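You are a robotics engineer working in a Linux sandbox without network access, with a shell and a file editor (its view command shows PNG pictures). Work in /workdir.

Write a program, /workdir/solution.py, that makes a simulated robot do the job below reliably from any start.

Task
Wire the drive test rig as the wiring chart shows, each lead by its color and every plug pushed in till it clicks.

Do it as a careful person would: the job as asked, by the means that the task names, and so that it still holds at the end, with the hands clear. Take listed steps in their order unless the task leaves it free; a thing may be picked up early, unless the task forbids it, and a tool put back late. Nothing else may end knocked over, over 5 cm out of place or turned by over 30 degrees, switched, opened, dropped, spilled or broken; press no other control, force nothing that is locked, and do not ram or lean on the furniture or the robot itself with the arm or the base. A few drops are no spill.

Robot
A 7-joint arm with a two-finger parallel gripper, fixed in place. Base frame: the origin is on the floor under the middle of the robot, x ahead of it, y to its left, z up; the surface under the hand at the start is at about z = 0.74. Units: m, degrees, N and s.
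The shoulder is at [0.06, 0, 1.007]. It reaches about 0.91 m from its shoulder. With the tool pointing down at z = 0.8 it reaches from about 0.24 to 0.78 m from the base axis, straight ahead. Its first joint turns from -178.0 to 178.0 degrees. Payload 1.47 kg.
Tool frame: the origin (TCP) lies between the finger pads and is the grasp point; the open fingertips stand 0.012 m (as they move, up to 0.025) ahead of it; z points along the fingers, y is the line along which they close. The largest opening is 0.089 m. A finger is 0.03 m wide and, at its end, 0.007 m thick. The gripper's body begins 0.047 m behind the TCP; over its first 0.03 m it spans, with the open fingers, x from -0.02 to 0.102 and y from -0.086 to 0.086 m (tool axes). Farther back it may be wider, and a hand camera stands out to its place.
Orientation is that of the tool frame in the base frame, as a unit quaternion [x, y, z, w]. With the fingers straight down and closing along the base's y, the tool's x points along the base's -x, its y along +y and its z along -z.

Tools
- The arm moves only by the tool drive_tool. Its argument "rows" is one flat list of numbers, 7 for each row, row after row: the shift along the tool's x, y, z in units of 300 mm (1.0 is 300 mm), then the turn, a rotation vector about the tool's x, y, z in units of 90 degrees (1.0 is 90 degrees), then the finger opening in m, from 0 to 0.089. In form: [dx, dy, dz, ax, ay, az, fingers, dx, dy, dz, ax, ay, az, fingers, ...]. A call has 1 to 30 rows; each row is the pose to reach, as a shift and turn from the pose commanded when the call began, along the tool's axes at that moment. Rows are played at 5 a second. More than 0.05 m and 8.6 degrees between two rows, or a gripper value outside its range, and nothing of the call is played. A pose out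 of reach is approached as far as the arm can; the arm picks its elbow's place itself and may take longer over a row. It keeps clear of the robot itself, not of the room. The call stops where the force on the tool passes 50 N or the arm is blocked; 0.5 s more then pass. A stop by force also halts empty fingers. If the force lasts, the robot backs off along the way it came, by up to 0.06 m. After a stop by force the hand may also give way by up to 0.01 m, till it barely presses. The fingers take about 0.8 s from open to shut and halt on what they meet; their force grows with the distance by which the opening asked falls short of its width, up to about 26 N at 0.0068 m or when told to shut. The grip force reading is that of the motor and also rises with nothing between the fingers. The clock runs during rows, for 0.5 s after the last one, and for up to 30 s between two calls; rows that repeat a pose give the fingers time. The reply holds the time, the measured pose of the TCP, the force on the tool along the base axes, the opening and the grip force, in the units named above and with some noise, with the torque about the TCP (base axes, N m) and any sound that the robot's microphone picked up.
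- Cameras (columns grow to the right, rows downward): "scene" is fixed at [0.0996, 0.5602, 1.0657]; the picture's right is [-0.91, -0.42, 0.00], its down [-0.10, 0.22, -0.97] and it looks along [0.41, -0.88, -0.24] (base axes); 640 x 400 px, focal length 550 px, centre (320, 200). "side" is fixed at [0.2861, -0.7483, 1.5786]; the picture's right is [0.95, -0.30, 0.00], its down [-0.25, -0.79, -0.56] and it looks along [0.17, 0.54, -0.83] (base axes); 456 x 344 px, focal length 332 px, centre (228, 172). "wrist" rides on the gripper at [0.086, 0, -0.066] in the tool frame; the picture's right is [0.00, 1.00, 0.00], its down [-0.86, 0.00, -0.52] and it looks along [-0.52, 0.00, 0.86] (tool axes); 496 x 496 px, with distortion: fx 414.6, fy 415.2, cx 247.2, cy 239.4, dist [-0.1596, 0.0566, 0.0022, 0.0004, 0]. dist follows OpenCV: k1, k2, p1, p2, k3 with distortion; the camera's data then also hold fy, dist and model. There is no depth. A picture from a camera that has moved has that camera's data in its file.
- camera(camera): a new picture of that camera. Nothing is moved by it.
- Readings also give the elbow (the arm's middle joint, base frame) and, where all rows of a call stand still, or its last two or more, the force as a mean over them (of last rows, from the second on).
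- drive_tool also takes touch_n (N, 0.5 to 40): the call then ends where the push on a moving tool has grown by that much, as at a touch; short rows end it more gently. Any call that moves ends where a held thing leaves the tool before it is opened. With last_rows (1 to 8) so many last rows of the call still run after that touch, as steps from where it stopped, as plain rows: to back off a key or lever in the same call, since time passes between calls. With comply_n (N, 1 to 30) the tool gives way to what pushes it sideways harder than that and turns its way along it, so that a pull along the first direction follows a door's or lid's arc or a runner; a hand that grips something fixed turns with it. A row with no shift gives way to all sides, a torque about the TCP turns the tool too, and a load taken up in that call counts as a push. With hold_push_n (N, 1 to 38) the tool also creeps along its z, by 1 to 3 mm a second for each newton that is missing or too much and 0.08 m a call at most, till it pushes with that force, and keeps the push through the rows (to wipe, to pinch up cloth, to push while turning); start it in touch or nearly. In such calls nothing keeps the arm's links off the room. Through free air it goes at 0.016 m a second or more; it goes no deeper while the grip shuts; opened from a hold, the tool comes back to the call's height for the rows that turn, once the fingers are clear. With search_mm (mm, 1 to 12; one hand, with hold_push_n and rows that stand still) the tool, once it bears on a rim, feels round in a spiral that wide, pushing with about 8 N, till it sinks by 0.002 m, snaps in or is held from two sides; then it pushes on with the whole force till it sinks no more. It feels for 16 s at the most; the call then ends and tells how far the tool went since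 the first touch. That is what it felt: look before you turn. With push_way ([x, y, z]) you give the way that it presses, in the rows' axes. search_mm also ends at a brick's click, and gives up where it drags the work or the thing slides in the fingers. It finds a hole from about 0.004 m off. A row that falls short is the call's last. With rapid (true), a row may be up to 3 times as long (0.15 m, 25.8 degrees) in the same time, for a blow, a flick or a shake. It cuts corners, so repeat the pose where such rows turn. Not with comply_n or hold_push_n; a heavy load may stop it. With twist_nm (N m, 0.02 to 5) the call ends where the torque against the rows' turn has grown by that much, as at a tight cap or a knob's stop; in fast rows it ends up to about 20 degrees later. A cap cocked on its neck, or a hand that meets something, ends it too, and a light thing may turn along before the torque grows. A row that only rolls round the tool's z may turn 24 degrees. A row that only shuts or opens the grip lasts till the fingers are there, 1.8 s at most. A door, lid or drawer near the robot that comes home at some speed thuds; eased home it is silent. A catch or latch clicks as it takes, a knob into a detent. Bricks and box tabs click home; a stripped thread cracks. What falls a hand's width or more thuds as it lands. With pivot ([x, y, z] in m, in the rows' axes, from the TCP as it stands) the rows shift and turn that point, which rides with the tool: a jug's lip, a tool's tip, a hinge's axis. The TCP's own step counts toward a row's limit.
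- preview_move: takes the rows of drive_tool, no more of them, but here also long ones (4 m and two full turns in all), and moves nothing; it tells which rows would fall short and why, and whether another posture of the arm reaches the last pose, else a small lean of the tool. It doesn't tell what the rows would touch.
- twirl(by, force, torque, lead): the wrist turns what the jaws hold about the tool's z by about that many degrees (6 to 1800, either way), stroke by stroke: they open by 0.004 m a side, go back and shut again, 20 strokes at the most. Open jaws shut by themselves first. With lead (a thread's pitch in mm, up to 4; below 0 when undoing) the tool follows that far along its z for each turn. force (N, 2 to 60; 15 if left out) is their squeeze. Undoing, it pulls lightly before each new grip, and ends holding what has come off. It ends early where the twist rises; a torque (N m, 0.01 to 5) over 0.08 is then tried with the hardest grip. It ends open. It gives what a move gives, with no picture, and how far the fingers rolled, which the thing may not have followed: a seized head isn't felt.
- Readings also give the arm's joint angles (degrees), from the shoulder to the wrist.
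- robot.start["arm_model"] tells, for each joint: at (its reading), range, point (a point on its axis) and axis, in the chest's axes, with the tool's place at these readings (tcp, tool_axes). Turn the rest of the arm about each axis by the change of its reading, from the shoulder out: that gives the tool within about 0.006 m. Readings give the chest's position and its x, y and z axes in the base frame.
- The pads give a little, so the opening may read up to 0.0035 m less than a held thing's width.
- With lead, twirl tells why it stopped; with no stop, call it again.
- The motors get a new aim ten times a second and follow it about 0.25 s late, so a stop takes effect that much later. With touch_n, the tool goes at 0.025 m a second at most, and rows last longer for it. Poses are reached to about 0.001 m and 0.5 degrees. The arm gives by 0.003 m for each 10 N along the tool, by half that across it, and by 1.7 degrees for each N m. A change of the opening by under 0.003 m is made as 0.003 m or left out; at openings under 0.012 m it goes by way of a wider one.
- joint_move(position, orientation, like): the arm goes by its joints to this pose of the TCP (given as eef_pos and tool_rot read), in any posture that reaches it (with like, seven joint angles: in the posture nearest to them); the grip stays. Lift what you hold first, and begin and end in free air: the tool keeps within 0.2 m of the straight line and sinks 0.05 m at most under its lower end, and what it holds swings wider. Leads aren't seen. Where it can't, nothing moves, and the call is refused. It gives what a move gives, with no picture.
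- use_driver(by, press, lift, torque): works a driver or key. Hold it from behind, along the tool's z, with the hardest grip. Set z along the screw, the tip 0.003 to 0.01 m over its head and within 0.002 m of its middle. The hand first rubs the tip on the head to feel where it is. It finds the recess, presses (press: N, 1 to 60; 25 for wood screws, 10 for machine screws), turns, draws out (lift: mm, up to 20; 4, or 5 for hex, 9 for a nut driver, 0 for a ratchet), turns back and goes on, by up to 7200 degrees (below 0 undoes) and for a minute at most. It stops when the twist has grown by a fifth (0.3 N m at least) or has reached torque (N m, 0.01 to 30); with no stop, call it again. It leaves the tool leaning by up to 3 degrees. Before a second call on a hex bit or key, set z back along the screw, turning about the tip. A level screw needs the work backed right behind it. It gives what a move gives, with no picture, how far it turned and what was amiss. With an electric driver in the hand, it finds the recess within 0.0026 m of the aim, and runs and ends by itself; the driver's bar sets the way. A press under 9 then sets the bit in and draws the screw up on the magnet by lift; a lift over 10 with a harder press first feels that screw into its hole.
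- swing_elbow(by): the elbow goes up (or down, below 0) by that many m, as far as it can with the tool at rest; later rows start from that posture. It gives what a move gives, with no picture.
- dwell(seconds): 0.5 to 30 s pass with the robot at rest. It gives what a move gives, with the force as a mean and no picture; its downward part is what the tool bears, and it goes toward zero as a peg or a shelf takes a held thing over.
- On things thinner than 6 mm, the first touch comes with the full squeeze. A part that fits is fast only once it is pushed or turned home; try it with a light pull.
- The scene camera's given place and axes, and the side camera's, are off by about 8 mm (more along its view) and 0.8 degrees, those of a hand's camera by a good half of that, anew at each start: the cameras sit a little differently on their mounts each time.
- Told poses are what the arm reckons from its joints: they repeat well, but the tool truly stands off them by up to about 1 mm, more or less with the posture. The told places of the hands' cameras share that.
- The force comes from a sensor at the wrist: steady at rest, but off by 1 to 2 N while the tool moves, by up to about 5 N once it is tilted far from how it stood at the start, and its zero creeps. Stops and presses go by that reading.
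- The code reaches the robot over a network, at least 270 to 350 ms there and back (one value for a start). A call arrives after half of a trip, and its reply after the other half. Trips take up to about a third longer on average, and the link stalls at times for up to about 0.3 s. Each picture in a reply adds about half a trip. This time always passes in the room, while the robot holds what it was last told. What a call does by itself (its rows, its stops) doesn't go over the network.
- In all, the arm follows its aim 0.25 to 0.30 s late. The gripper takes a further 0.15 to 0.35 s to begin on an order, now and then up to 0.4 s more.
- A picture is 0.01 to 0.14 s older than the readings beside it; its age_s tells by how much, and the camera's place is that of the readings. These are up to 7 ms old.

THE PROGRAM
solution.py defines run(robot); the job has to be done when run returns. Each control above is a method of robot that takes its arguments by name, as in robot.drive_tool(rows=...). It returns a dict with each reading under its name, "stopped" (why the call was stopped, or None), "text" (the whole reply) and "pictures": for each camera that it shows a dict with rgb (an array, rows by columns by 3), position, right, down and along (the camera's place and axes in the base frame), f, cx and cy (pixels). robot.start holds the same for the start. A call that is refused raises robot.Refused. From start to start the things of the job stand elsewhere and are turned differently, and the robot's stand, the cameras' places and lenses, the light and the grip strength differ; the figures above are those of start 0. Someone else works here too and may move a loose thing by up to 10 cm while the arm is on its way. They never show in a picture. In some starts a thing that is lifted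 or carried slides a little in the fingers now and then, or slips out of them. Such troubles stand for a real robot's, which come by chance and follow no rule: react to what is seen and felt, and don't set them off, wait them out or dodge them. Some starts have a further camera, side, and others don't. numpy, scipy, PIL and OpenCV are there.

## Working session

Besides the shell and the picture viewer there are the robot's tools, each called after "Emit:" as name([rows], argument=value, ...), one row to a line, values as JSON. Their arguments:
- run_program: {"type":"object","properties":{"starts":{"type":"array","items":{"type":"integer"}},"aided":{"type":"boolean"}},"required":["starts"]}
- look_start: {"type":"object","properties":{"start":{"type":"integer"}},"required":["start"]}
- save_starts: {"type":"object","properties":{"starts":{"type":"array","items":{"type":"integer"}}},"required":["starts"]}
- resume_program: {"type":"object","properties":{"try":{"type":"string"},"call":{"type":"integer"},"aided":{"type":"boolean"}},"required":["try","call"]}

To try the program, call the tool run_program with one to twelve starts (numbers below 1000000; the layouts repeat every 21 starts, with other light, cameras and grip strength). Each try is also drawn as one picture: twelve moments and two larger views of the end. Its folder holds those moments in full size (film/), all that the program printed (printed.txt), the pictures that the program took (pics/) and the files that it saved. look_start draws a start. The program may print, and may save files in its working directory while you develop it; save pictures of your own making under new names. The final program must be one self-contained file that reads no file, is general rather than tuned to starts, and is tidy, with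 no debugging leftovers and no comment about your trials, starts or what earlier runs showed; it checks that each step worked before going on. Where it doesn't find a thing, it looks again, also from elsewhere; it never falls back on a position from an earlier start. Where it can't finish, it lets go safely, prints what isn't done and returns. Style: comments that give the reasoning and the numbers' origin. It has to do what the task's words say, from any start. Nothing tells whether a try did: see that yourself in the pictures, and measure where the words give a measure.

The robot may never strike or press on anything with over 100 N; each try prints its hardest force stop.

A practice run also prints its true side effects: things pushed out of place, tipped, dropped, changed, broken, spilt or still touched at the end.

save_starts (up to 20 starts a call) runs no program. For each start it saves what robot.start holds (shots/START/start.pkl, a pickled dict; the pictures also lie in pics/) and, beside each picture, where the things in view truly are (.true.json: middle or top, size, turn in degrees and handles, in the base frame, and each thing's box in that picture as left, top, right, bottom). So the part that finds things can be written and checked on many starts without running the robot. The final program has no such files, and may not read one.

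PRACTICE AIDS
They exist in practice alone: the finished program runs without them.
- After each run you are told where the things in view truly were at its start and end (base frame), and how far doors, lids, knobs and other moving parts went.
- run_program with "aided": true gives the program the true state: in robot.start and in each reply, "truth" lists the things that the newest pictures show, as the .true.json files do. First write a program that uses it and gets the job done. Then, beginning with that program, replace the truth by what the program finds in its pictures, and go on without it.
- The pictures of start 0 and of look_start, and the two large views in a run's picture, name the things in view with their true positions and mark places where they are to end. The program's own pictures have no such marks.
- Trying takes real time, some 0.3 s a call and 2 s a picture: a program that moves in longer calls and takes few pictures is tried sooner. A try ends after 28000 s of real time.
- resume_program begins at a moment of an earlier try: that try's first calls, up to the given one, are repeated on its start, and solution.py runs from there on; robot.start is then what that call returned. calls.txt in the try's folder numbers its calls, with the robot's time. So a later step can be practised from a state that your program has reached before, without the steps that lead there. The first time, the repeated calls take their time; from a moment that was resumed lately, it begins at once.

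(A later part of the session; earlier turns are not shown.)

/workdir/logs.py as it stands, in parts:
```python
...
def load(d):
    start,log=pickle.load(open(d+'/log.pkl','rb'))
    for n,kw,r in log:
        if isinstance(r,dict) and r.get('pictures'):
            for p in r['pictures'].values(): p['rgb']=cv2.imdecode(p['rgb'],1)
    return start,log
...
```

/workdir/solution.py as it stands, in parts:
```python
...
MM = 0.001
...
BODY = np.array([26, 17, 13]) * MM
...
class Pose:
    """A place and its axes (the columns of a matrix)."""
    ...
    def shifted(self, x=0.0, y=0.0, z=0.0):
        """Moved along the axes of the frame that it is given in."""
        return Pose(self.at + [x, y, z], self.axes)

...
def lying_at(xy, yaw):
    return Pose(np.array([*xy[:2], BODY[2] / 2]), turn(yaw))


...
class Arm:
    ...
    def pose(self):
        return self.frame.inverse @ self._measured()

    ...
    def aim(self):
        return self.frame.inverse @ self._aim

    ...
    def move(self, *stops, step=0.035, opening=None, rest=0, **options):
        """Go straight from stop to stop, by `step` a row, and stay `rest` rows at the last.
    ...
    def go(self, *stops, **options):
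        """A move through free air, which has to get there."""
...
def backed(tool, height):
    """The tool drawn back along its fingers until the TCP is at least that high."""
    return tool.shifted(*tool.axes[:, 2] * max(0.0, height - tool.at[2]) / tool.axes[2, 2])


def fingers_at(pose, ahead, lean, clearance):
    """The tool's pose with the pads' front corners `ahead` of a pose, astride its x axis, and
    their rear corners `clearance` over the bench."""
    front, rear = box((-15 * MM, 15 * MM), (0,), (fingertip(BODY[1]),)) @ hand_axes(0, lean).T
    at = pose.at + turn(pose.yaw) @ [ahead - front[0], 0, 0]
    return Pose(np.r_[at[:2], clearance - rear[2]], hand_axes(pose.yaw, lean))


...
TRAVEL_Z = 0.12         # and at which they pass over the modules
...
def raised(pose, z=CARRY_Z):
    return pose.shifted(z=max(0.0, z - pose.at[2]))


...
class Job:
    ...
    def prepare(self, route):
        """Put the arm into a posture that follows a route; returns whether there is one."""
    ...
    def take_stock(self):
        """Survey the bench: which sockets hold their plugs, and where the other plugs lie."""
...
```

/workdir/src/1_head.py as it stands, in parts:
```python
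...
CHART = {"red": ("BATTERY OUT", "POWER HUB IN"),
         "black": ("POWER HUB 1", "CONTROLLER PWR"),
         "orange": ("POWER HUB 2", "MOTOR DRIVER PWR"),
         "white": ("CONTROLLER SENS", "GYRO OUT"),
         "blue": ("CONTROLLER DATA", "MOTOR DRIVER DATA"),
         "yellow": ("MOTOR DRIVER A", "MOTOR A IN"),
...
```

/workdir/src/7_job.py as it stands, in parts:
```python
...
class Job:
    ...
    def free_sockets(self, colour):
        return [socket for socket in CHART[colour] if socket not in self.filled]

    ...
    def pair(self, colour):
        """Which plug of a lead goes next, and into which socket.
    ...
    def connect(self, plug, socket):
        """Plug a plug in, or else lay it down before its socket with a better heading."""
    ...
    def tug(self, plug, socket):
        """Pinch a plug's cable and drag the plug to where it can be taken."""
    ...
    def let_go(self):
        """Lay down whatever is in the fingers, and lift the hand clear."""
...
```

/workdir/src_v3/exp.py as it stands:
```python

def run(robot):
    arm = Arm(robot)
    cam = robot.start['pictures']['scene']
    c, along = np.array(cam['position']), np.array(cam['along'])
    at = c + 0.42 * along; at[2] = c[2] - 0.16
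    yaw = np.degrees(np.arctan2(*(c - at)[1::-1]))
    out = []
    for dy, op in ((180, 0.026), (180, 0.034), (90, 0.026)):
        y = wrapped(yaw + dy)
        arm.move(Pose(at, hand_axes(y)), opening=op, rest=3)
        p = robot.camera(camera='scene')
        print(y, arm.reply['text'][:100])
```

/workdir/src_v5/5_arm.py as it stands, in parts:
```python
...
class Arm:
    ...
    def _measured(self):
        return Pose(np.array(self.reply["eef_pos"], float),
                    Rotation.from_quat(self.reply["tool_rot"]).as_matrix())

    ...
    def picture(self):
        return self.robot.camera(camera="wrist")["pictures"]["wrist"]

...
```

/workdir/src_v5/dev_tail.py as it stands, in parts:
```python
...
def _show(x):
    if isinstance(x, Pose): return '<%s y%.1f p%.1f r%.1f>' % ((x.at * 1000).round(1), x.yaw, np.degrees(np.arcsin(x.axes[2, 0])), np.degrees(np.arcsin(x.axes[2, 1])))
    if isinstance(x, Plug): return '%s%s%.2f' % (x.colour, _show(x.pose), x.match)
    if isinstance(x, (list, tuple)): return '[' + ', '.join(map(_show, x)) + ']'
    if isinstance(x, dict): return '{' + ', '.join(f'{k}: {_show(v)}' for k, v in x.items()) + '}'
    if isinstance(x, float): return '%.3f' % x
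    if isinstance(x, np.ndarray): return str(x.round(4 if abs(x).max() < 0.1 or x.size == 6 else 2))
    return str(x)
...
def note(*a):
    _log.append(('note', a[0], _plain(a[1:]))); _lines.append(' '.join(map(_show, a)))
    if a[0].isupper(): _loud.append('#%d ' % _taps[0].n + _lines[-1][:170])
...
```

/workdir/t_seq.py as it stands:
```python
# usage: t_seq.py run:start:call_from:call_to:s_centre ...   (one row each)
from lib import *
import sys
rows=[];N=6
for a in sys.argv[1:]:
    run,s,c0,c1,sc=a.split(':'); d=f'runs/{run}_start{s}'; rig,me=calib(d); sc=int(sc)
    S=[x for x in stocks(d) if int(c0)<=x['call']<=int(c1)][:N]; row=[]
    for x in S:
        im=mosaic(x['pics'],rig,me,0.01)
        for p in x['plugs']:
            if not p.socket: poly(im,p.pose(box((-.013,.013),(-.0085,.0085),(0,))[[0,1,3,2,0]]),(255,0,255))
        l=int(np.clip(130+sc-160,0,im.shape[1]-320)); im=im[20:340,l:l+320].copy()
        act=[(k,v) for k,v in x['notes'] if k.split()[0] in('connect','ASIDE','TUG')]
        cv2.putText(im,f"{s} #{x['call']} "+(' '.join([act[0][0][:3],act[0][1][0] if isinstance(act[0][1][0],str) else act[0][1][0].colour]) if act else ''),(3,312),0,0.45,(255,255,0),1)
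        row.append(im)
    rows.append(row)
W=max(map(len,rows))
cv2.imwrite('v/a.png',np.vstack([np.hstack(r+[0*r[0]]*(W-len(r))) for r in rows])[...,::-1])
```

View /workdir/v/a.png

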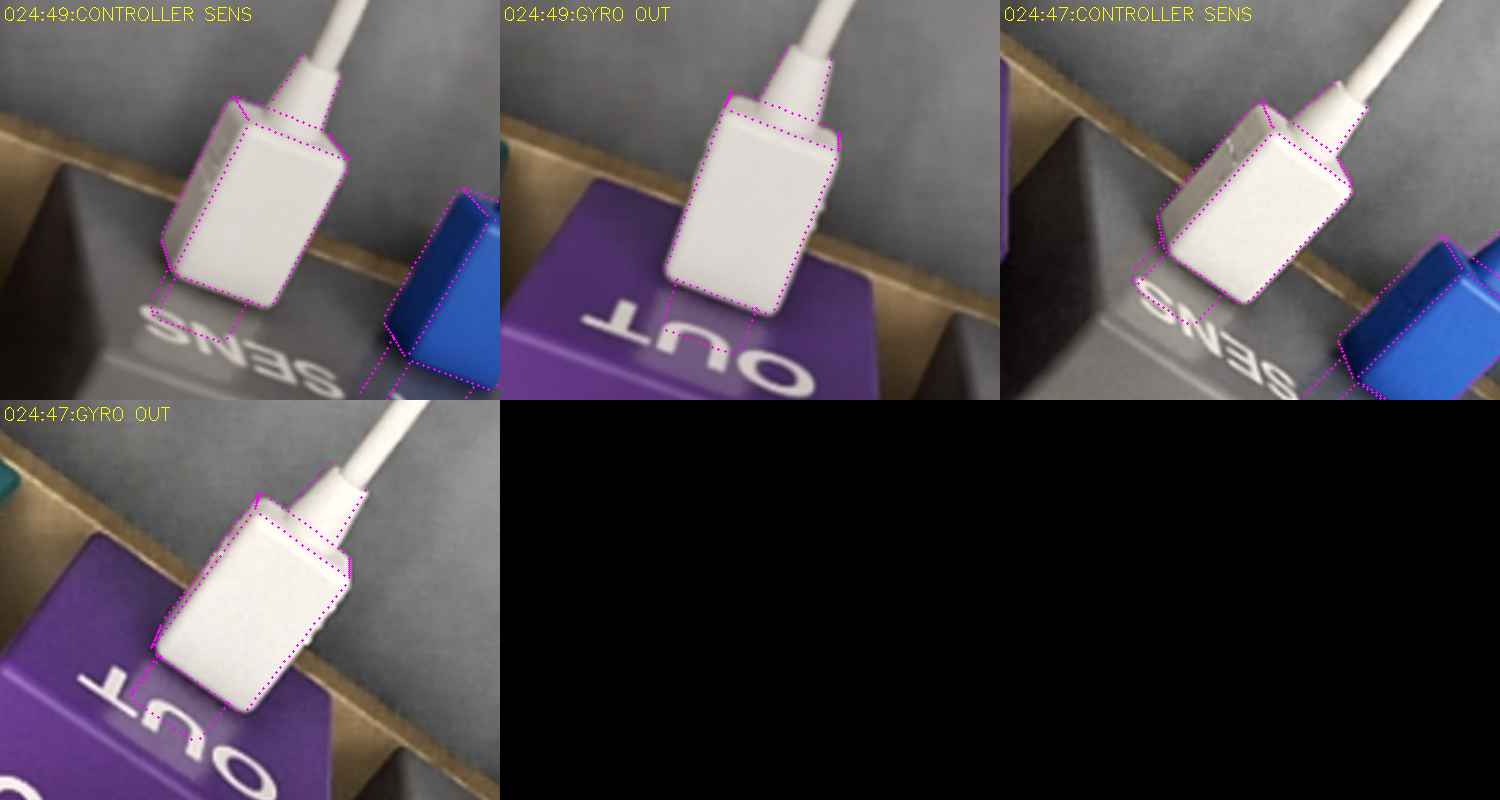

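```bash
cd /workdir; grep -n '^connect\|^costs' runs/024_start63/log.txt | cut -c1-250 | head -14; python t_seq.py 024:63:0:230:270 024:63:230:400:270 024:84:100:330:270
```

```text
47:costs {red<bla: 1.400, bla<red: 2.100, bla<ora: 0.900, ora<bla: 0.800, ora<whi: 3.100, whi<ora: 1.000, blu<ora: 1.100, yel<blu: 0.400, yel<gre: 1.100, gre<yel: 4.800}
50:connect BATTERY OUT red<[-182.7  -70.3    6.5] y-0.0 p0.0 r0.0>0.92
99:costs {red<bla: 5.200, bla<red: 3.300, bla<ora: 0.900, ora<bla: 0.800, ora<whi: 3.600, whi<ora: 1.000, blu<ora: 1.100, yel<blu: 0.400, yel<gre: 1.400, gre<yel: 5.100}
101:connect POWER HUB IN red<[-166.5 -125.5    6.5] y-80.0 p-0.0 r0.0>0.86
149:costs {bla<ora: 0.900, ora<bla: 0.800, ora<whi: 3.600, whi<ora: 1.000, blu<ora: 1.100, yel<blu: 0.400, yel<gre: 1.300, gre<yel: 5.000}
152:connect CONTROLLER SENS white<[ -99.3 -314.2    6.5] y-20.0 p-0.0 r0.0>0.91
199:costs {bla<ora: 1.500, ora<bla: 0.600, ora<whi: 2.200, whi<ora: 0.200, blu<ora: 1.400, yel<blu: 0.400, yel<gre: 1.600, gre<yel: 3.900}
201:connect GYRO OUT white<[ -65.1 -396.7    6.5] y-30.0 p-0.0 r0.0>0.89
251:costs {bla<ora: 1.600, ora<bla: 0.600, blu<ora: 1.400, yel<blu: 0.400, yel<gre: 1.700, gre<yel: 5.000}
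254:connect POWER HUB 2 orange<[ -59.7 -206.2    6.5] y50.0 p0.0 r0.0>0.91
301:costs {bla<ora: 1.400, ora<bla: 0.700, yel<blu: 0.400, yel<gre: 1.100, gre<yel: 4.700}
303:connect MOTOR DRIVER PWR orange<[ -11.7 -213.7    6.5] y70.0 p0.0 r0.0>0.78
328:costs {bla<ora: 1.400, ora<bla: 0.600, yel<blu: 0.400, yel<gre: 1.100, gre<yel: 4.900}
330:connect MOTOR DRIVER PWR orange<[ -14.1 -217.9    6.5] y60.0 p0.0 r0.0>0.88
```

View /workdir/v/a.png

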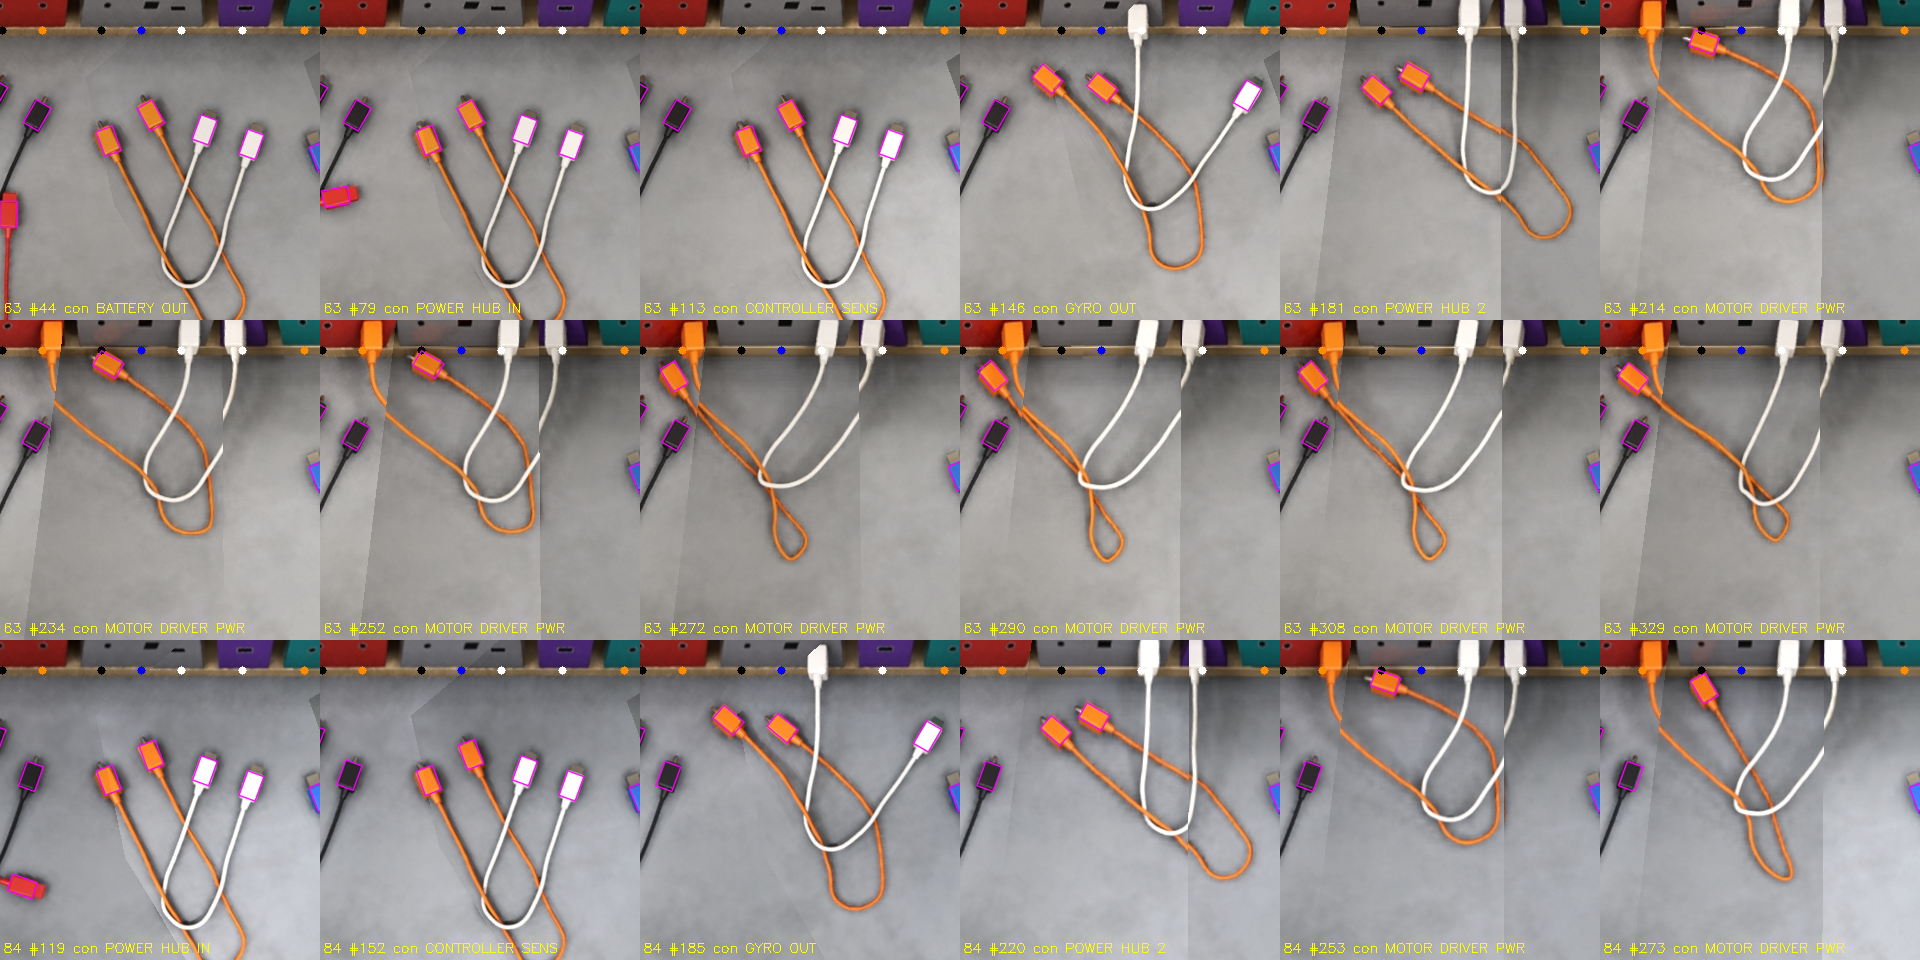

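```bash
cd /workdir; cat mkexp.py; cat src/exp.py; sed -n 205,222p runs/024_start63/calls.txt | cut -c1-120; cat t_mate.py | head -40
```

```text
import sys
from lib import *
d=sys.argv[1]; st,log=load(d)
stock=[e for e in log if e[0]=='note' and e[1]=='stock'][-1][2]
model={k:(np.array(v).tolist()) for k,v in st['arm_model'].items()}
open('src/exp.py','w').write(f'''
def run(robot):
    robot.start['arm_model'] = {model!r}
    job = Job(robot); arm = job.arm
    arm.frame = Pose(np.array({stock[2][1].tolist()}), np.array({stock[2][2].tolist()})); arm.mount_error = np.array({stock[3].tolist()})
    job.filled = set(SOCKETS)
    for sock, out in {sys.argv[2]}:
        tool = fingers_at(seated_at(sock), PAD_FRONT - MM, 0, SOCKET_Z - 4 * MM)
        job.prepare([backed(tool, TRAVEL_Z), tool])
        arm.go(backed(tool, TRAVEL_Z), opening=AJAR); arm.go(tool, step=0.01, rest=2); idle = arm.force
        arm.grip(0.0); x0 = arm.pose.at[0]
        for i in range(14):
            arm.move(arm.aim.shifted(x=-MM), rest=2)
            f = (arm.force - idle)[0]; gone = (x0 - arm.pose.at[0]) / MM
            note('pull', sock, gone, f, arm.reply.get('heard'))
            if gone > out: break
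        arm.move(arm.aim.shifted(x=0.35 * MM * f), rest=2)
        job.release(AJAR, TRAVEL_Z)
    job.find_rig = lambda: None
    job.do()
    print(len(job.filled), job.unsound)
''')

def run(robot):
    robot.start['arm_model'] = {'at': [-44.11, -11.59, 0.76, 127.57, 0.18, 64.02, 136.62], 'range': [[-175.0, 175.0], [-116.0, 118.0], [-175.0, 175.0], [-3.0, 181.0], [-175.0, 175.0], [-95.0, 178.0], [-175.0, 175.0]], 'point': [[0.06, 0.0, 0.0], [0.06, 0.0, 0.0], [0.0177, 0.041, 0.287], [0.0552, 0.0057, 0.2976], [0.3035, -0.2292, 0.2172], [0.3035, -0.2292, 0.2172], [0.3587, -0.2814, 0.1202]], 'axis': [[0.0, 0.0, 1.0], [0.696, 0.718, 0.0], [-0.1442, 0.1398, 0.9796], [0.6866, 0.727, -0.0027], [0.6527, -0.6181, -0.4381], [0.6876, 0.7261, 0.0002], [0.0001, 0.0002, -1.0]], 'slides': [False, False, False, False, False, False, False], 'tcp': [0.3587, -0.2814, -0.0296], 'tool_axes': [[-1.0, 0.0012, -0.0001], [0.0012, 1.0, 0.0002], [0.0001, 0.0002, -1.0]]}
    job = Job(robot); arm = job.arm
    arm.frame = Pose(np.array([0.6609261674658022, 0.4023610932452447, 0.740104913160298]), np.array([[0.9999985075515122, 0.0017276847941665068, 0.0], [-0.0017276847941665068, 0.9999985075515129, 0.0], [0.0, 0.0, 0.9999999999999998]])); arm.mount_error = np.array([-0.0001282727125269642, 0.000360769903798453, 0.005753244719188035, -0.05527625162988413, -0.20816653705901017, 0.07677316682766845])
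    job.filled = set(SOCKETS)
    for sock, out in [('CONTROLLER SENS',3),('MOTOR DRIVER DATA',3),('POWER HUB 2',3.5),('MOTOR A IN',2.5),('POWER HUB IN',5.5)]:
        tool = fingers_at(seated_at(sock), PAD_FRONT - MM, 0, SOCKET_Z - 4 * MM)
        job.prepare([backed(tool, TRAVEL_Z), tool])
        arm.go(backed(tool, TRAVEL_Z), opening=AJAR); arm.go(tool, step=0.01, rest=2); idle = arm.force
        arm.grip(0.0); x0 = arm.pose.at[0]
        for i in range(14):
            arm.move(arm.aim.shifted(x=-MM), rest=2)
            f = (arm.force - idle)[0]; gone = (x0 - arm.pose.at[0]) / MM
            note('pull', sock, gone, f, arm.reply.get('heard'))
            if gone > out: break
        arm.move(arm.aim.shifted(x=0.35 * MM * f), rest=2)
        job.release(AJAR, TRAVEL_Z)
    job.find_rig = lambda: None
    job.do()
    print(len(job.filled), job.unsound)
205 387.2 s camera
206 387.7 s preview_move
207 390.8 s drive_tool
208 391.1 s camera
209 391.7 s preview_move
210 394.1 s drive_tool
211 394.5 s camera
212 395.1 s preview_move
213 398.4 s drive_tool
214 398.7 s camera
215 414.0 s preview_move
216 418.1 s drive_tool
217 419.4 s drive_tool
218 422.4 s drive_tool
219 424.1 s drive_tool
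220 427.4 s drive_tool
221 428.8 s drive_tool
222 438.2 s drive_tool
from lib import *
import os,sys
D=[]
for d in sorted(glob.glob('runs/012*')+glob.glob('runs/016*')):
    N=[(k,unplain(r)) for n,k,r in pickle.load(open(d+'/log.pkl','rb'))[1] if n=='note']
    prev=None
    for k,r in N:
        if k=='stock':
            cur=r[0]
            if prev and act:
                sock,pl=act; c=pl.colour
                L=[p for p in prev if p.colour==c and not p.socket]; M=[p for p in cur if p.colour==c and not p.socket]
                if len(L)==2 and len(M)==1 and any(p.socket==sock for p in cur):
                    L.sort(key=lambda p:np.linalg.norm(p.pose.at-pl.pose.at))
                    D.append((d[5:],sock,[(p.pose.at,p.pose.yaw,p.cable) for p in L+M]))
            prev=cur; act=None
        if k=='connect': act=r
pickle.dump(D,open('v/mate.pkl','wb')); print(len(D))
ims=[]
for d,sock,(a,b,c) in D[::2][:40]:
    im=np.full((430,930,3),255,np.uint8)
    for (at,yaw,cab),col in ((a,(160,160,160)),(b,(0,0,255)),(c,(255,0,0))):
        poly(im,cab,col,2); poly(im,lying_at(at,yaw)(box((-.013,.013),(-.0085,.0085),(0,))[[0,1,3,2,0]]),col,2)
    st=strand(sock,c[2][-1]); poly(im,st.cable,(0,160,0),2); poly(im,np.array([[0,.13,0],[0,-.8,0]]),(0,0,0))
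    l=int(np.clip(130-(b[0][1]+socket_mouth(sock)[1])/2/MM-150,0,630)); im=im[40:370,l:l+300].copy(); cv2.putText(im,d+' '+COLOUR_OF[sock],(3,320),0,0.5,(0,0,0)); ims.append(cv2.resize(im,None,fx=.8,fy=.8,interpolation=cv2.INTER_AREA))
ims+=[0*ims[0]]*(-len(ims)%8)
cv2.imwrite('v/a.png',np.vstack([np.hstack(ims[i:i+8]) for i in range(0,len(ims),8)])[...,::-1])
```

```bash
cd /workdir; cat > mkres.py <<'E'
"""usage: mkres.py runs/024_start63 call body.py  -> src/exp.py : restores the job's state at that call, then runs body(job)"""
import sys
from lib import *
d=sys.argv[1]; call=int(sys.argv[2]); st,log=load(d)
n=0; stock=None; cams=[]; close=None
for name,kw,r in log:
    if name=='note':
        if kw=='stock' and (n<=call or stock is None): stock=r
        if kw=='calibrated': close=cams[-6:]
    elif isinstance(r,dict):
        n=r['n']
        if name=='camera': cams.append(r['pictures']['wrist'])
model={k:(np.array(v).tolist()) for k,v in st['arm_model'].items()}
filled=[p[4] for p in stock[0] if p[4]]
import base64
blob=base64.b64encode(pickle.dumps([{**{k:(np.array(v).tolist()) for k,v in p.items() if k not in('rgb','state')},'rgb':cv2.imencode('.jpg',p['rgb'],[1,93])[1].tobytes()} for p in close])).decode()
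open('src/exp.py','w').write(f'''
import base64 as _b64, pickle as _pk
{open(sys.argv[3]).read()}
def run(robot):
    robot.start['arm_model'] = {model!r}
    job = Job(robot); arm = job.arm
    arm.frame = Pose(np.array({stock[2][1].tolist()}), np.array({stock[2][2].tolist()})); arm.mount_error = np.array({stock[3].tolist()})
    job.filled = set({filled!r})
    job.close_ups = [{{**p, 'rgb': cv2.imdecode(np.frombuffer(p['rgb'], np.uint8), 1)}} for p in _pk.loads(_b64.b64decode({blob!r}))]
    job.find_rig = lambda: None
    body(job)
''')
print(filled)
E
cat > v/b1.py <<'E'
def body(job):
    arm = job.arm
    for lean, push, drag in [(6, 4, (-0.05, 0, 0)), (0, 4, (0.03, 0, 0)), (10, 4, (-0.04, -0.0, 0))]:
        job.take_stock()
        plug = [p for p in job.plugs if p.colour == 'orange' and not p.socket][0]
        print('plug', _show(plug))
        x = min(plug.pose.at[0] + 15 * MM + (0 if lean == 0 else 12 * MM), -4 * MM)
        tool = fingers_at(lying_at([x, plug.pose.at[1]], 0), 0, lean, BODY[2])
        print(job.prepare([backed(tool, TRAVEL_Z), tool, tool.shifted(*drag)]))
        arm.go(backed(tool, TRAVEL_Z), opening=0.0)
        arm.go(tool.shifted(z=0.012), step=0.01, rest=2); idle = arm.force
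        arm.move(tool.shifted(z=-0.008), step=2 * MM, touch_n=2)
        arm.move(arm.aim, rest=2)
        print('touch', _show(arm.pose), (arm.pose.at - tool.at) / MM, arm.force - idle)
        arm.move(arm.aim.shifted(z=-(push - (arm.force - idle)[2]) * 0.3 * MM), rest=2)
        print('press', _show(arm.pose), arm.force - idle)
        for i in range(4):
            arm.move(arm.aim.shifted(*np.array(drag) / 4), step=4 * MM, rest=2)
            print('drag', _show(arm.pose), arm.force - idle)
        arm.move(raised(arm.aim, 0.12), step=0.01)
    job.take_stock()
    print('plug', _show([p for p in job.plugs if p.colour == 'orange' and not p.socket]))
E
python mkres.py runs/024_start63 214 v/b1.py; ./build.sh src/exp.py src/dev_tail.py; ls -la solution.py
```

```text
['BATTERY OUT', 'POWER HUB IN', 'POWER HUB 2', 'CONTROLLER SENS', 'GYRO OUT']
-rw-r--r-- 1 agent agent 513285 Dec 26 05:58 solution.py
```

Emit:
resume_program(try="024_start63", call=214)

```text
start 63: the program ran to its end; ended at 560 s after 81 calls; force stops 1, the hardest at 55 N; side effects: none; picture: runs/025_start63/film.png
truly, at the start (base frame, m): red lead middle [0.282, 0.014, 0.743]; red plug middle [0.377, 0.033, 0.747], turned -93.0 degrees; red plug middle [0.375, -0.015, 0.746], turned -93.0 degrees; black lead middle [0.397, 0.023, 0.743]; black plug middle [0.496, 0.001, 0.746], turned -117.0 degrees; black plug middle [0.475, -0.042, 0.746], turned -117.0 degrees; orange lead middle [0.349, -0.193, 0.743]; orange plug middle [0.449, -0.114, 0.746], turned -65.0 degrees; orange plug middle [0.475, -0.157, 0.746], turned -64.0 degrees; white lead middle [0.363, -0.204, 0.745]; white plug middle [0.458, -0.21, 0.747], turned -110.0 degrees; white plug middle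 [0.444, -0.257, 0.746], turned -109.0 degrees; blue lead middle [0.338, -0.394, 0.743]; blue plug middle [0.435, -0.326, 0.746], turned -67.0 degrees; blue plug middle [0.454, -0.37, 0.746], turned -67.0 degrees; yellow lead middle [0.399, -0.478, 0.743]
truly, at the end (base frame, m): red lead middle [0.455, 0.067, 0.766]; red plug middle [0.546, 0.103, 0.782], turned -90.0 degrees; red plug middle [0.546, 0.031, 0.782], turned -90.0 degrees; black lead middle [0.398, 0.025, 0.743]; black plug middle [0.496, 0.001, 0.746], turned -117.0 degrees; black plug middle [0.475, -0.042, 0.746], turned -117.0 degrees; orange lead middle [0.465, -0.157, 0.753]; orange plug middle [0.547, -0.049, 0.782], turned -90.0 degrees; orange plug middle [0.548, -0.107, 0.746], turned -15.0 degrees; white lead middle [0.461, -0.194, 0.768]; white plug middle [0.546, -0.188, 0.782], turned -91.0 degrees; white plug middle [0.547, -0.249, 0.782], turned -90.0 degrees; blue lead middle [0.338, -0.394, 0.743]; blue plug middle [0.435, -0.326, 0.746], turned -67.0 degrees; blue plug middle [0.454, -0.37, 0.746], turned -67.0 degrees; yellow lead middle [0.399, -0.478, 0.743]
plug orange<[ -11.4 -213.7    6.5] y70.0 p0.0 r0.0>0.79
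True
touch <[ -21.2 -213.9   37.5] y0.2 p-6.0 r-0.0> [ 0.4026 -0.1673 -2.2149] [ 0.0503 -0.1599  0.34  ]
press <[ -21.9 -213.6   37.6] y0.2 p-6.0 r-0.1> [-0.3974 -1.2608  2.33  ]
drag <[ -33.8 -213.7   36.4] y0.2 p-6.0 r-0.0> [ 0.0001 -0.07    0.13  ]
drag <[ -46.3 -213.6   36.4] y0.2 p-6.0 r-0.0> [ 0.2099  0.0304 -0.27  ]
drag <[ -59.  -213.    36.5] y0.2 p-6.0 r-0.0> [-0.0597 -0.1401 -0.25  ]
drag <[ -71.4 -213.1   36.7] y0.2 p-6.0 r-0.0> [ 0.06   -0.0099 -0.19  ]
plug orange<[ -11.4 -213.4    6.5] y70.0 p0.0 r0.0>0.76
True
touch <[ -18.5 -213.9   37.1] y0.1 p0.0 r0.3> [ 0.5402 -0.4617 -1.1856] [-0.29    0.0194  0.44  ]
press <[ -18.4 -213.9   37.1] y0.1 p0.0 r0.3> [-1.0105  0.2179  2.62  ]
drag <[ -16.1 -214.1   37.4] y0.1 p0.1 r0.3> [-13.2836   1.7425   8.83  ]
drag <[ -16.  -214.    37.3] y0.0 p0.0 r0.3> [-30.0276   3.6379  16.59  ]
drag <[ -16.  -214.    37.4] y-0.1 p-0.1 r0.5> [-5.7319  0.9282  5.35  ]
drag <[ -16.  -214.    37.4] y-0.2 p0.0 r0.5> [-22.3659   2.8238  12.78  ]
plug orange<[ -12.6 -211.6    6.5] y80.0 p0.0 r0.0>0.73
True
touch <[ -23.  -212.4   37.3] y-0.2 p-10.2 r0.1> [ 0.2025 -0.771  -3.206 ] [-0.26   -0.0205  0.27  ]
press <[ -23.  -212.4   37.2] y-0.2 p-10.2 r0.0> [-1.0403  0.1678  2.45  ]
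drag <[ -33.3 -212.2   36.3] y-0.2 p-10.2 r0.1> [-0.181   0.4596 -0.07  ]
drag <[ -42.9 -211.9   36.3] y-0.2 p-10.2 r0.1> [-0.1306  0.2797  0.03  ]
drag <[ -52.7 -212.3   36.5] y-0.2 p-10.2 r0.1> [-0.0005  0.22    0.13  ]
drag <[ -62.9 -212.3   36.8] y-0.2 p-10.2 r0.1> [-0.1107  0.3298 -0.12  ]
plug [orange<[ -10.2 -210.4    6.5] y70.0 p0.0 r0.0>0.74]
wall 132 cpu 43 calls 81
```

```bash
cd /workdir; cat > v/b1.py <<'E'
def body(job):
    arm = job.arm
    for lean, push, hold in [(2, 7, False), (4, 6, True)]:
        job.take_stock()
        plug = [p for p in job.plugs if p.colour == 'orange' and not p.socket][0]
        print('plug', _show(plug))
        x = min(plug.pose.at[0] + 20 * MM, -5 * MM)
        tool = fingers_at(lying_at([x, plug.pose.at[1]], 0), 0, lean, BODY[2])
        job.prepare([backed(tool, TRAVEL_Z), tool, tool.shifted(x=-0.05)])
        arm.go(backed(tool, TRAVEL_Z), opening=0.0)
        arm.go(tool.shifted(z=0.012), step=0.01, rest=2); idle = arm.force
        arm.move(tool.shifted(z=-0.008), step=2 * MM, touch_n=2)
        arm.move(arm.aim, rest=2)
        for _ in range(2): arm.move(arm.aim.shifted(z=-(push - (arm.force - idle)[2]) * 0.3 * MM), rest=2)
        print('press', _show(arm.pose), arm.force - idle)
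        for d in (2, 2, 3, 5, 10, 20):
            if hold: arm.move(arm.aim.shifted(x=-d * MM), step=2 * MM, rest=2, hold_push_n=push); arm._aim = arm._measured()
            else: arm.move(arm.aim.shifted(x=-d * MM), step=2 * MM, rest=2)
            print('drag', (arm.pose.at / MM).round(1), (arm.force - idle).round(1))
        arm.picture()
        arm.move(raised(arm.aim, 0.12), step=0.01)
    job.take_stock()
    print('plug', _show([p for p in job.plugs if p.colour == 'orange' and not p.socket]))
E
python mkres.py runs/024_start63 214 v/b1.py; ./build.sh src/exp.py src/dev_tail.py
```

```text
['BATTERY OUT', 'POWER HUB IN', 'POWER HUB 2', 'CONTROLLER SENS', 'GYRO OUT']
```

Emit:
resume_program(try="024_start63", call=214)

```text
start 63: the program ran to its end; ended at 521 s after 66 calls; force stops 1, the hardest at 50 N; side effects: none; picture: runs/026_start63/film.png
truly, at the start (base frame, m): red lead middle [0.282, 0.014, 0.743]; red plug middle [0.377, 0.033, 0.747], turned -93.0 degrees; red plug middle [0.375, -0.015, 0.746], turned -93.0 degrees; black lead middle [0.397, 0.023, 0.743]; black plug middle [0.496, 0.001, 0.746], turned -117.0 degrees; black plug middle [0.475, -0.042, 0.746], turned -117.0 degrees; orange lead middle [0.349, -0.193, 0.743]; orange plug middle [0.449, -0.114, 0.746], turned -65.0 degrees; orange plug middle [0.475, -0.157, 0.746], turned -64.0 degrees; white lead middle [0.363, -0.204, 0.745]; white plug middle [0.458, -0.21, 0.747], turned -110.0 degrees; white plug middle [0.444, -0.257, 0.746], turned -109.0 degrees; blue lead middle [0.338, -0.394, 0.743]; blue plug middle [0.435, -0.326, 0.746], turned -67.0 degrees; blue plug middle [0.454, -0.37, 0.746], turned -67.0 degrees; yellow lead middle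 [0.399, -0.478, 0.743]
truly, at the end (base frame, m): red lead middle [0.455, 0.067, 0.766]; red plug middle [0.546, 0.103, 0.782], turned -90.0 degrees; red plug middle [0.546, 0.031, 0.782], turned -90.0 degrees; black lead middle [0.398, 0.025, 0.743]; black plug middle [0.496, 0.001, 0.746], turned -117.0 degrees; black plug middle [0.475, -0.042, 0.746], turned -117.0 degrees; orange lead middle [0.457, -0.126, 0.752]; orange plug middle [0.547, -0.049, 0.782], turned -89.0 degrees; orange plug middle [0.538, -0.046, 0.746], turned -21.0 degrees; white lead middle [0.456, -0.216, 0.763]; white plug middle [0.546, -0.188, 0.782], turned -91.0 degrees; white plug middle [0.547, -0.249, 0.782], turned -90.0 degrees; blue lead middle [0.338, -0.394, 0.743]; blue plug middle [0.435, -0.326, 0.746], turned -67.0 degrees; blue plug middle [0.454, -0.37, 0.746], turned -67.0 degrees; yellow lead middle [0.399, -0.478, 0.743]
plug orange<[ -11.7 -213.7    6.5] y70.0 p0.0 r0.0>0.77
press <[ -20.4 -213.9   37.2] y0.1 p-1.9 r0.2> [-2.9523  1.1139  6.12  ]
drag [ -20.5 -213.9   37.2] [-0.   0.5  4.7]
drag [ -22.2 -213.6   37.3] [1.8 0.4 3.9]
drag [ -24.6 -213.5   37.3] [ 2.1 -0.1  3.4]
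drag [ -30.2 -213.4   37.3] [ 1.8 -0.3  4. ]
drag [ -40.2 -213.    37.3] [1.8 0.3 3.9]
drag [ -60.2 -213.4   37.3] [2.1 0.2 4. ]
plug orange<[ -11.7 -176.2    6.5] y70.0 p0.0 r0.0>0.75
press <[ -20.5 -176.    37.2] y-0.2 p-4.0 r0.0> [-2.0311  0.5158  4.66  ]
drag [ -21.2 -175.9   37.6] [0.3 1.1 5.4]
drag [ -22.5 -176.    37.3] [1.9 0.5 4.5]
drag [ -24.6 -175.8   37.2] [1.9 0.3 5.5]
drag [ -29.7 -176.    37.4] [2.5 0.3 5.6]
drag [ -38.9 -175.8   37.3] [-0.5  0.7  1.2]
drag [ -55.7 -175.7   36.4] [2.1 0.6 5.2]
plug [orange<[ -21.6 -148.9    6.5] y70.0 p0.0 r0.0>0.84]
wall 111 cpu 33 calls 66
```

```bash
cd /workdir; grep -n 'force' runs/026_start63/log.txt | cut -c1-260 | head -5; grep -B3 -A1 '50 N\|passed' runs/026_start63/log.txt | cut -c1-200 | head -12
cat > v/b2.py <<'E'
def finish(job, colours, first=None):
    for _ in range(16):
        try:
            job.take_stock()
            print([_show(p)[:34] for p in job.plugs if p.colour in ('orange', 'white') and not p.socket])
            todo = [c for c in colours if job.free_sockets(c)]
            if not todo: break
            plug, socket = job.pair(todo[0])
            if first and len(job.free_sockets(todo[0])) == 2 and todo[0] in first:
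                plugs = sorted([p for p in job.plugs if p.colour == todo[0]], key=lambda p: -p.pose.at[1])
                plug, socket = plugs[first[todo[0]]], CHART[todo[0]][first[todo[0]]]
            job.tries[plug.colour] += 1; job.tackled.append(plug.pose.at); note("connect", socket, plug)
            try: job.connect(plug, socket)
            except NoRoom: job.tug(plug, socket)
        except Trouble as trouble:
            note("TROUBLE", trouble); print(trouble); job.let_go()
    print(_loud)
E
cp v/b2.py v/b3.py; echo "def body(job): finish(job, ['orange'], {'orange': 1})" >> v/b3.py
python mkres.py runs/024_start63 181 v/b3.py; ./build.sh src/exp.py src/dev_tail.py
```

```text
18:      #16 drive t=430.8 p=[0.5397, -0.1108, 0.7772] F=[0.4, 0.3, 1.2] gap=0.0 q=[14, 23, -27, 125, 20, 34, 153] stopped in row 8: the force on the tool changed by as much as was asked; the commanded pos 
47:      #43 drive t=486.4 p=[0.5396, -0.0729, 0.7772] F=[0.0, -0.2, 1.2] gap=0.0 q=[21, 22, -29, 128, 22, 30, 156] stopped in row 10: the force on the tool changed by as much as was asked; the commanded po 
55:      #51 drive t=499.5 p=[0.5213, -0.0726, 0.7772] F=[-0.3, 0.4, 1.7] gap=0.0 q=[22, 19, -30, 132, 21, 28, 156] stopped in row 6: the force on the tool passed its limit at 50 N (the readings are from af {'stops so far': '1, the hardest at 50 N'}
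      #48 drive t=494.0 p=[0.5377, -0.0728, 0.7772] F=[2.08, 0.26, 5.06] gap=0.0 q=[21, 21, -29, 129, 22, 30, 156]  
      #49 drive t=495.6 p=[0.5356, -0.0726, 0.7771] F=[2.04, -0.03, 6.03] gap=0.0 q=[21, 21, -29, 130, 22, 29, 156]  
      #50 drive t=497.5 p=[0.5305, -0.0728, 0.7773] F=[2.63, 0.04, 6.17] gap=0.0 q=[22, 20, -29, 131, 22, 28, 155]  
      #51 drive t=499.5 p=[0.5213, -0.0726, 0.7772] F=[-0.3, 0.4, 1.7] gap=0.0 q=[22, 19, -30, 132, 21, 28, 156] stopped in row 6: the force on the tool passed its limit at 50 N (the readings are from
      #52 drive t=502.8 p=[0.5045, -0.0725, 0.7763] F=[2.25, 0.36, 5.74] gap=0.0 q=[23, 16, -30, 137, 21, 25, 155]  {'stops so far': '1, the hardest at 50 N'}
      #53 camera 
      #54 drive t=505.9 p=[0.5026, -0.0723, 0.8573] F=[-0.2, -0.1, 0.3] gap=0.0 q=[28, 3, -37, 135, 4, 38, 168]  {'stops so far': '1, the hardest at 50 N'}
      #55 preview_move every row is in reach
      #56 drive t=510.0 p=[0.3617, 0.0793, 1.0445] F=[-0.3, 0.0, 0.7] gap=0.0889 q=[39, -26, -18, 126, -9, 89, 172]  {'stops so far': '1, the hardest at 50 N'}
      #57 camera 
      #58 preview_move every row is in reach
      #59 drive t=513.2 p=[0.3559, -0.1161, 1.0465] F=[0.1, 0.2, 0.4] gap=0.0889 q=[15, -26, -27, 125, -13, 90, 173]  {'stops so far': '1, the hardest at 50 N'}
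['BATTERY OUT', 'POWER HUB IN', 'CONTROLLER SENS', 'GYRO OUT']
```

Emit:
resume_program(try="024_start63", call=181)

```text
start 63: the program ran to its end; ended at 577 s after 119 calls; force stops 0; side effects: none; picture: runs/027_start63/film.png
truly, at the start (base frame, m): red lead middle [0.282, 0.014, 0.743]; red plug middle [0.377, 0.033, 0.747], turned -93.0 degrees; red plug middle [0.375, -0.015, 0.746], turned -93.0 degrees; black lead middle [0.397, 0.023, 0.743]; black plug middle [0.496, 0.001, 0.746], turned -117.0 degrees; black plug middle [0.475, -0.042, 0.746], turned -117.0 degrees; orange lead middle [0.349, -0.193, 0.743]; orange plug middle [0.449, -0.114, 0.746], turned -65.0 degrees; orange plug middle [0.475, -0.157, 0.746], turned -64.0 degrees; white lead middle [0.363, -0.204, 0.745]; white plug middle [0.458, -0.21, 0.747], turned -110.0 degrees; white plug middle [0.444, -0.257, 0.746], turned -109.0 degrees; blue lead middle [0.338, -0.394, 0.743]; blue plug middle [0.435, -0.326, 0.746], turned -67.0 degrees; blue plug middle [0.454, -0.37, 0.746], turned -67.0 degrees; yellow lead middle [0.399, -0.478, 0.743]
truly, at the end (base frame, m): red lead middle [0.455, 0.067, 0.766]; red plug middle [0.546, 0.103, 0.782], turned -90.0 degrees; red plug middle [0.546, 0.031, 0.782], turned -90.0 degrees; black lead middle [0.398, 0.025, 0.743]; black plug middle [0.496, 0.001, 0.746], turned -117.0 degrees; black plug middle [0.475, -0.042, 0.746], turned -117.0 degrees; orange lead middle [0.444, -0.196, 0.763]; orange plug middle [0.546, -0.049, 0.783], turned -90.0 degrees; orange plug middle [0.547, -0.311, 0.782], turned -90.0 degrees; white lead middle [0.459, -0.198, 0.768]; white plug middle [0.546, -0.188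, 0.782], turned -90.0 degrees; white plug middle [0.547, -0.249, 0.782], turned -90.0 degrees; blue lead middle [0.339, -0.395, 0.743]; blue plug middle [0.436, -0.326, 0.746], turned -64.0 degrees; blue plug middle [0.454, -0.37, 0.746], turned -67.0 degrees; yellow lead middle [0.399, -0.478, 0.743]
['orange<[ -46.2 -244.     6.5] y60.', 'orange<[ -58.8 -205.3    6.5] y50.']
['orange<[ -82.5 -238.     6.5] y50.', 'orange<[ -79.8 -305.8    6.5] y50.']
['orange<[ -82.5 -238.     6.5] y50.', 'orange<[-114.3 -371.8    6.5] y40.']
['orange<[ -79.5 -230.8    6.5] y50.']
[]
['#13 TUG orange<[ -46.2 -244.     6.5] y60.0 p0.0 r0.0>0.95 <[-142.4 -378.5   26.3] y36.0 p0.0 r0.0> 2.173 [0. 0. 0.] [-70. -45.   0.]', '#33 TUG orange<[ -79.8 -305.8    6.5] y50.0 p0.0 r0.0>0.85 <[-156.1 -396.7   26.3] y40.0 p0.0 r0.0> 2.218 [0. 0. 0.] [-70. -60.   0.]', '#58 DRAW orange 20.507 [-22.59 -19.74   0.  ]', '#62 SLID orange [ 0.0036 -0.      0.001   0.     -1.0852 -0.    ]']
wall 190 cpu 53 calls 119
```

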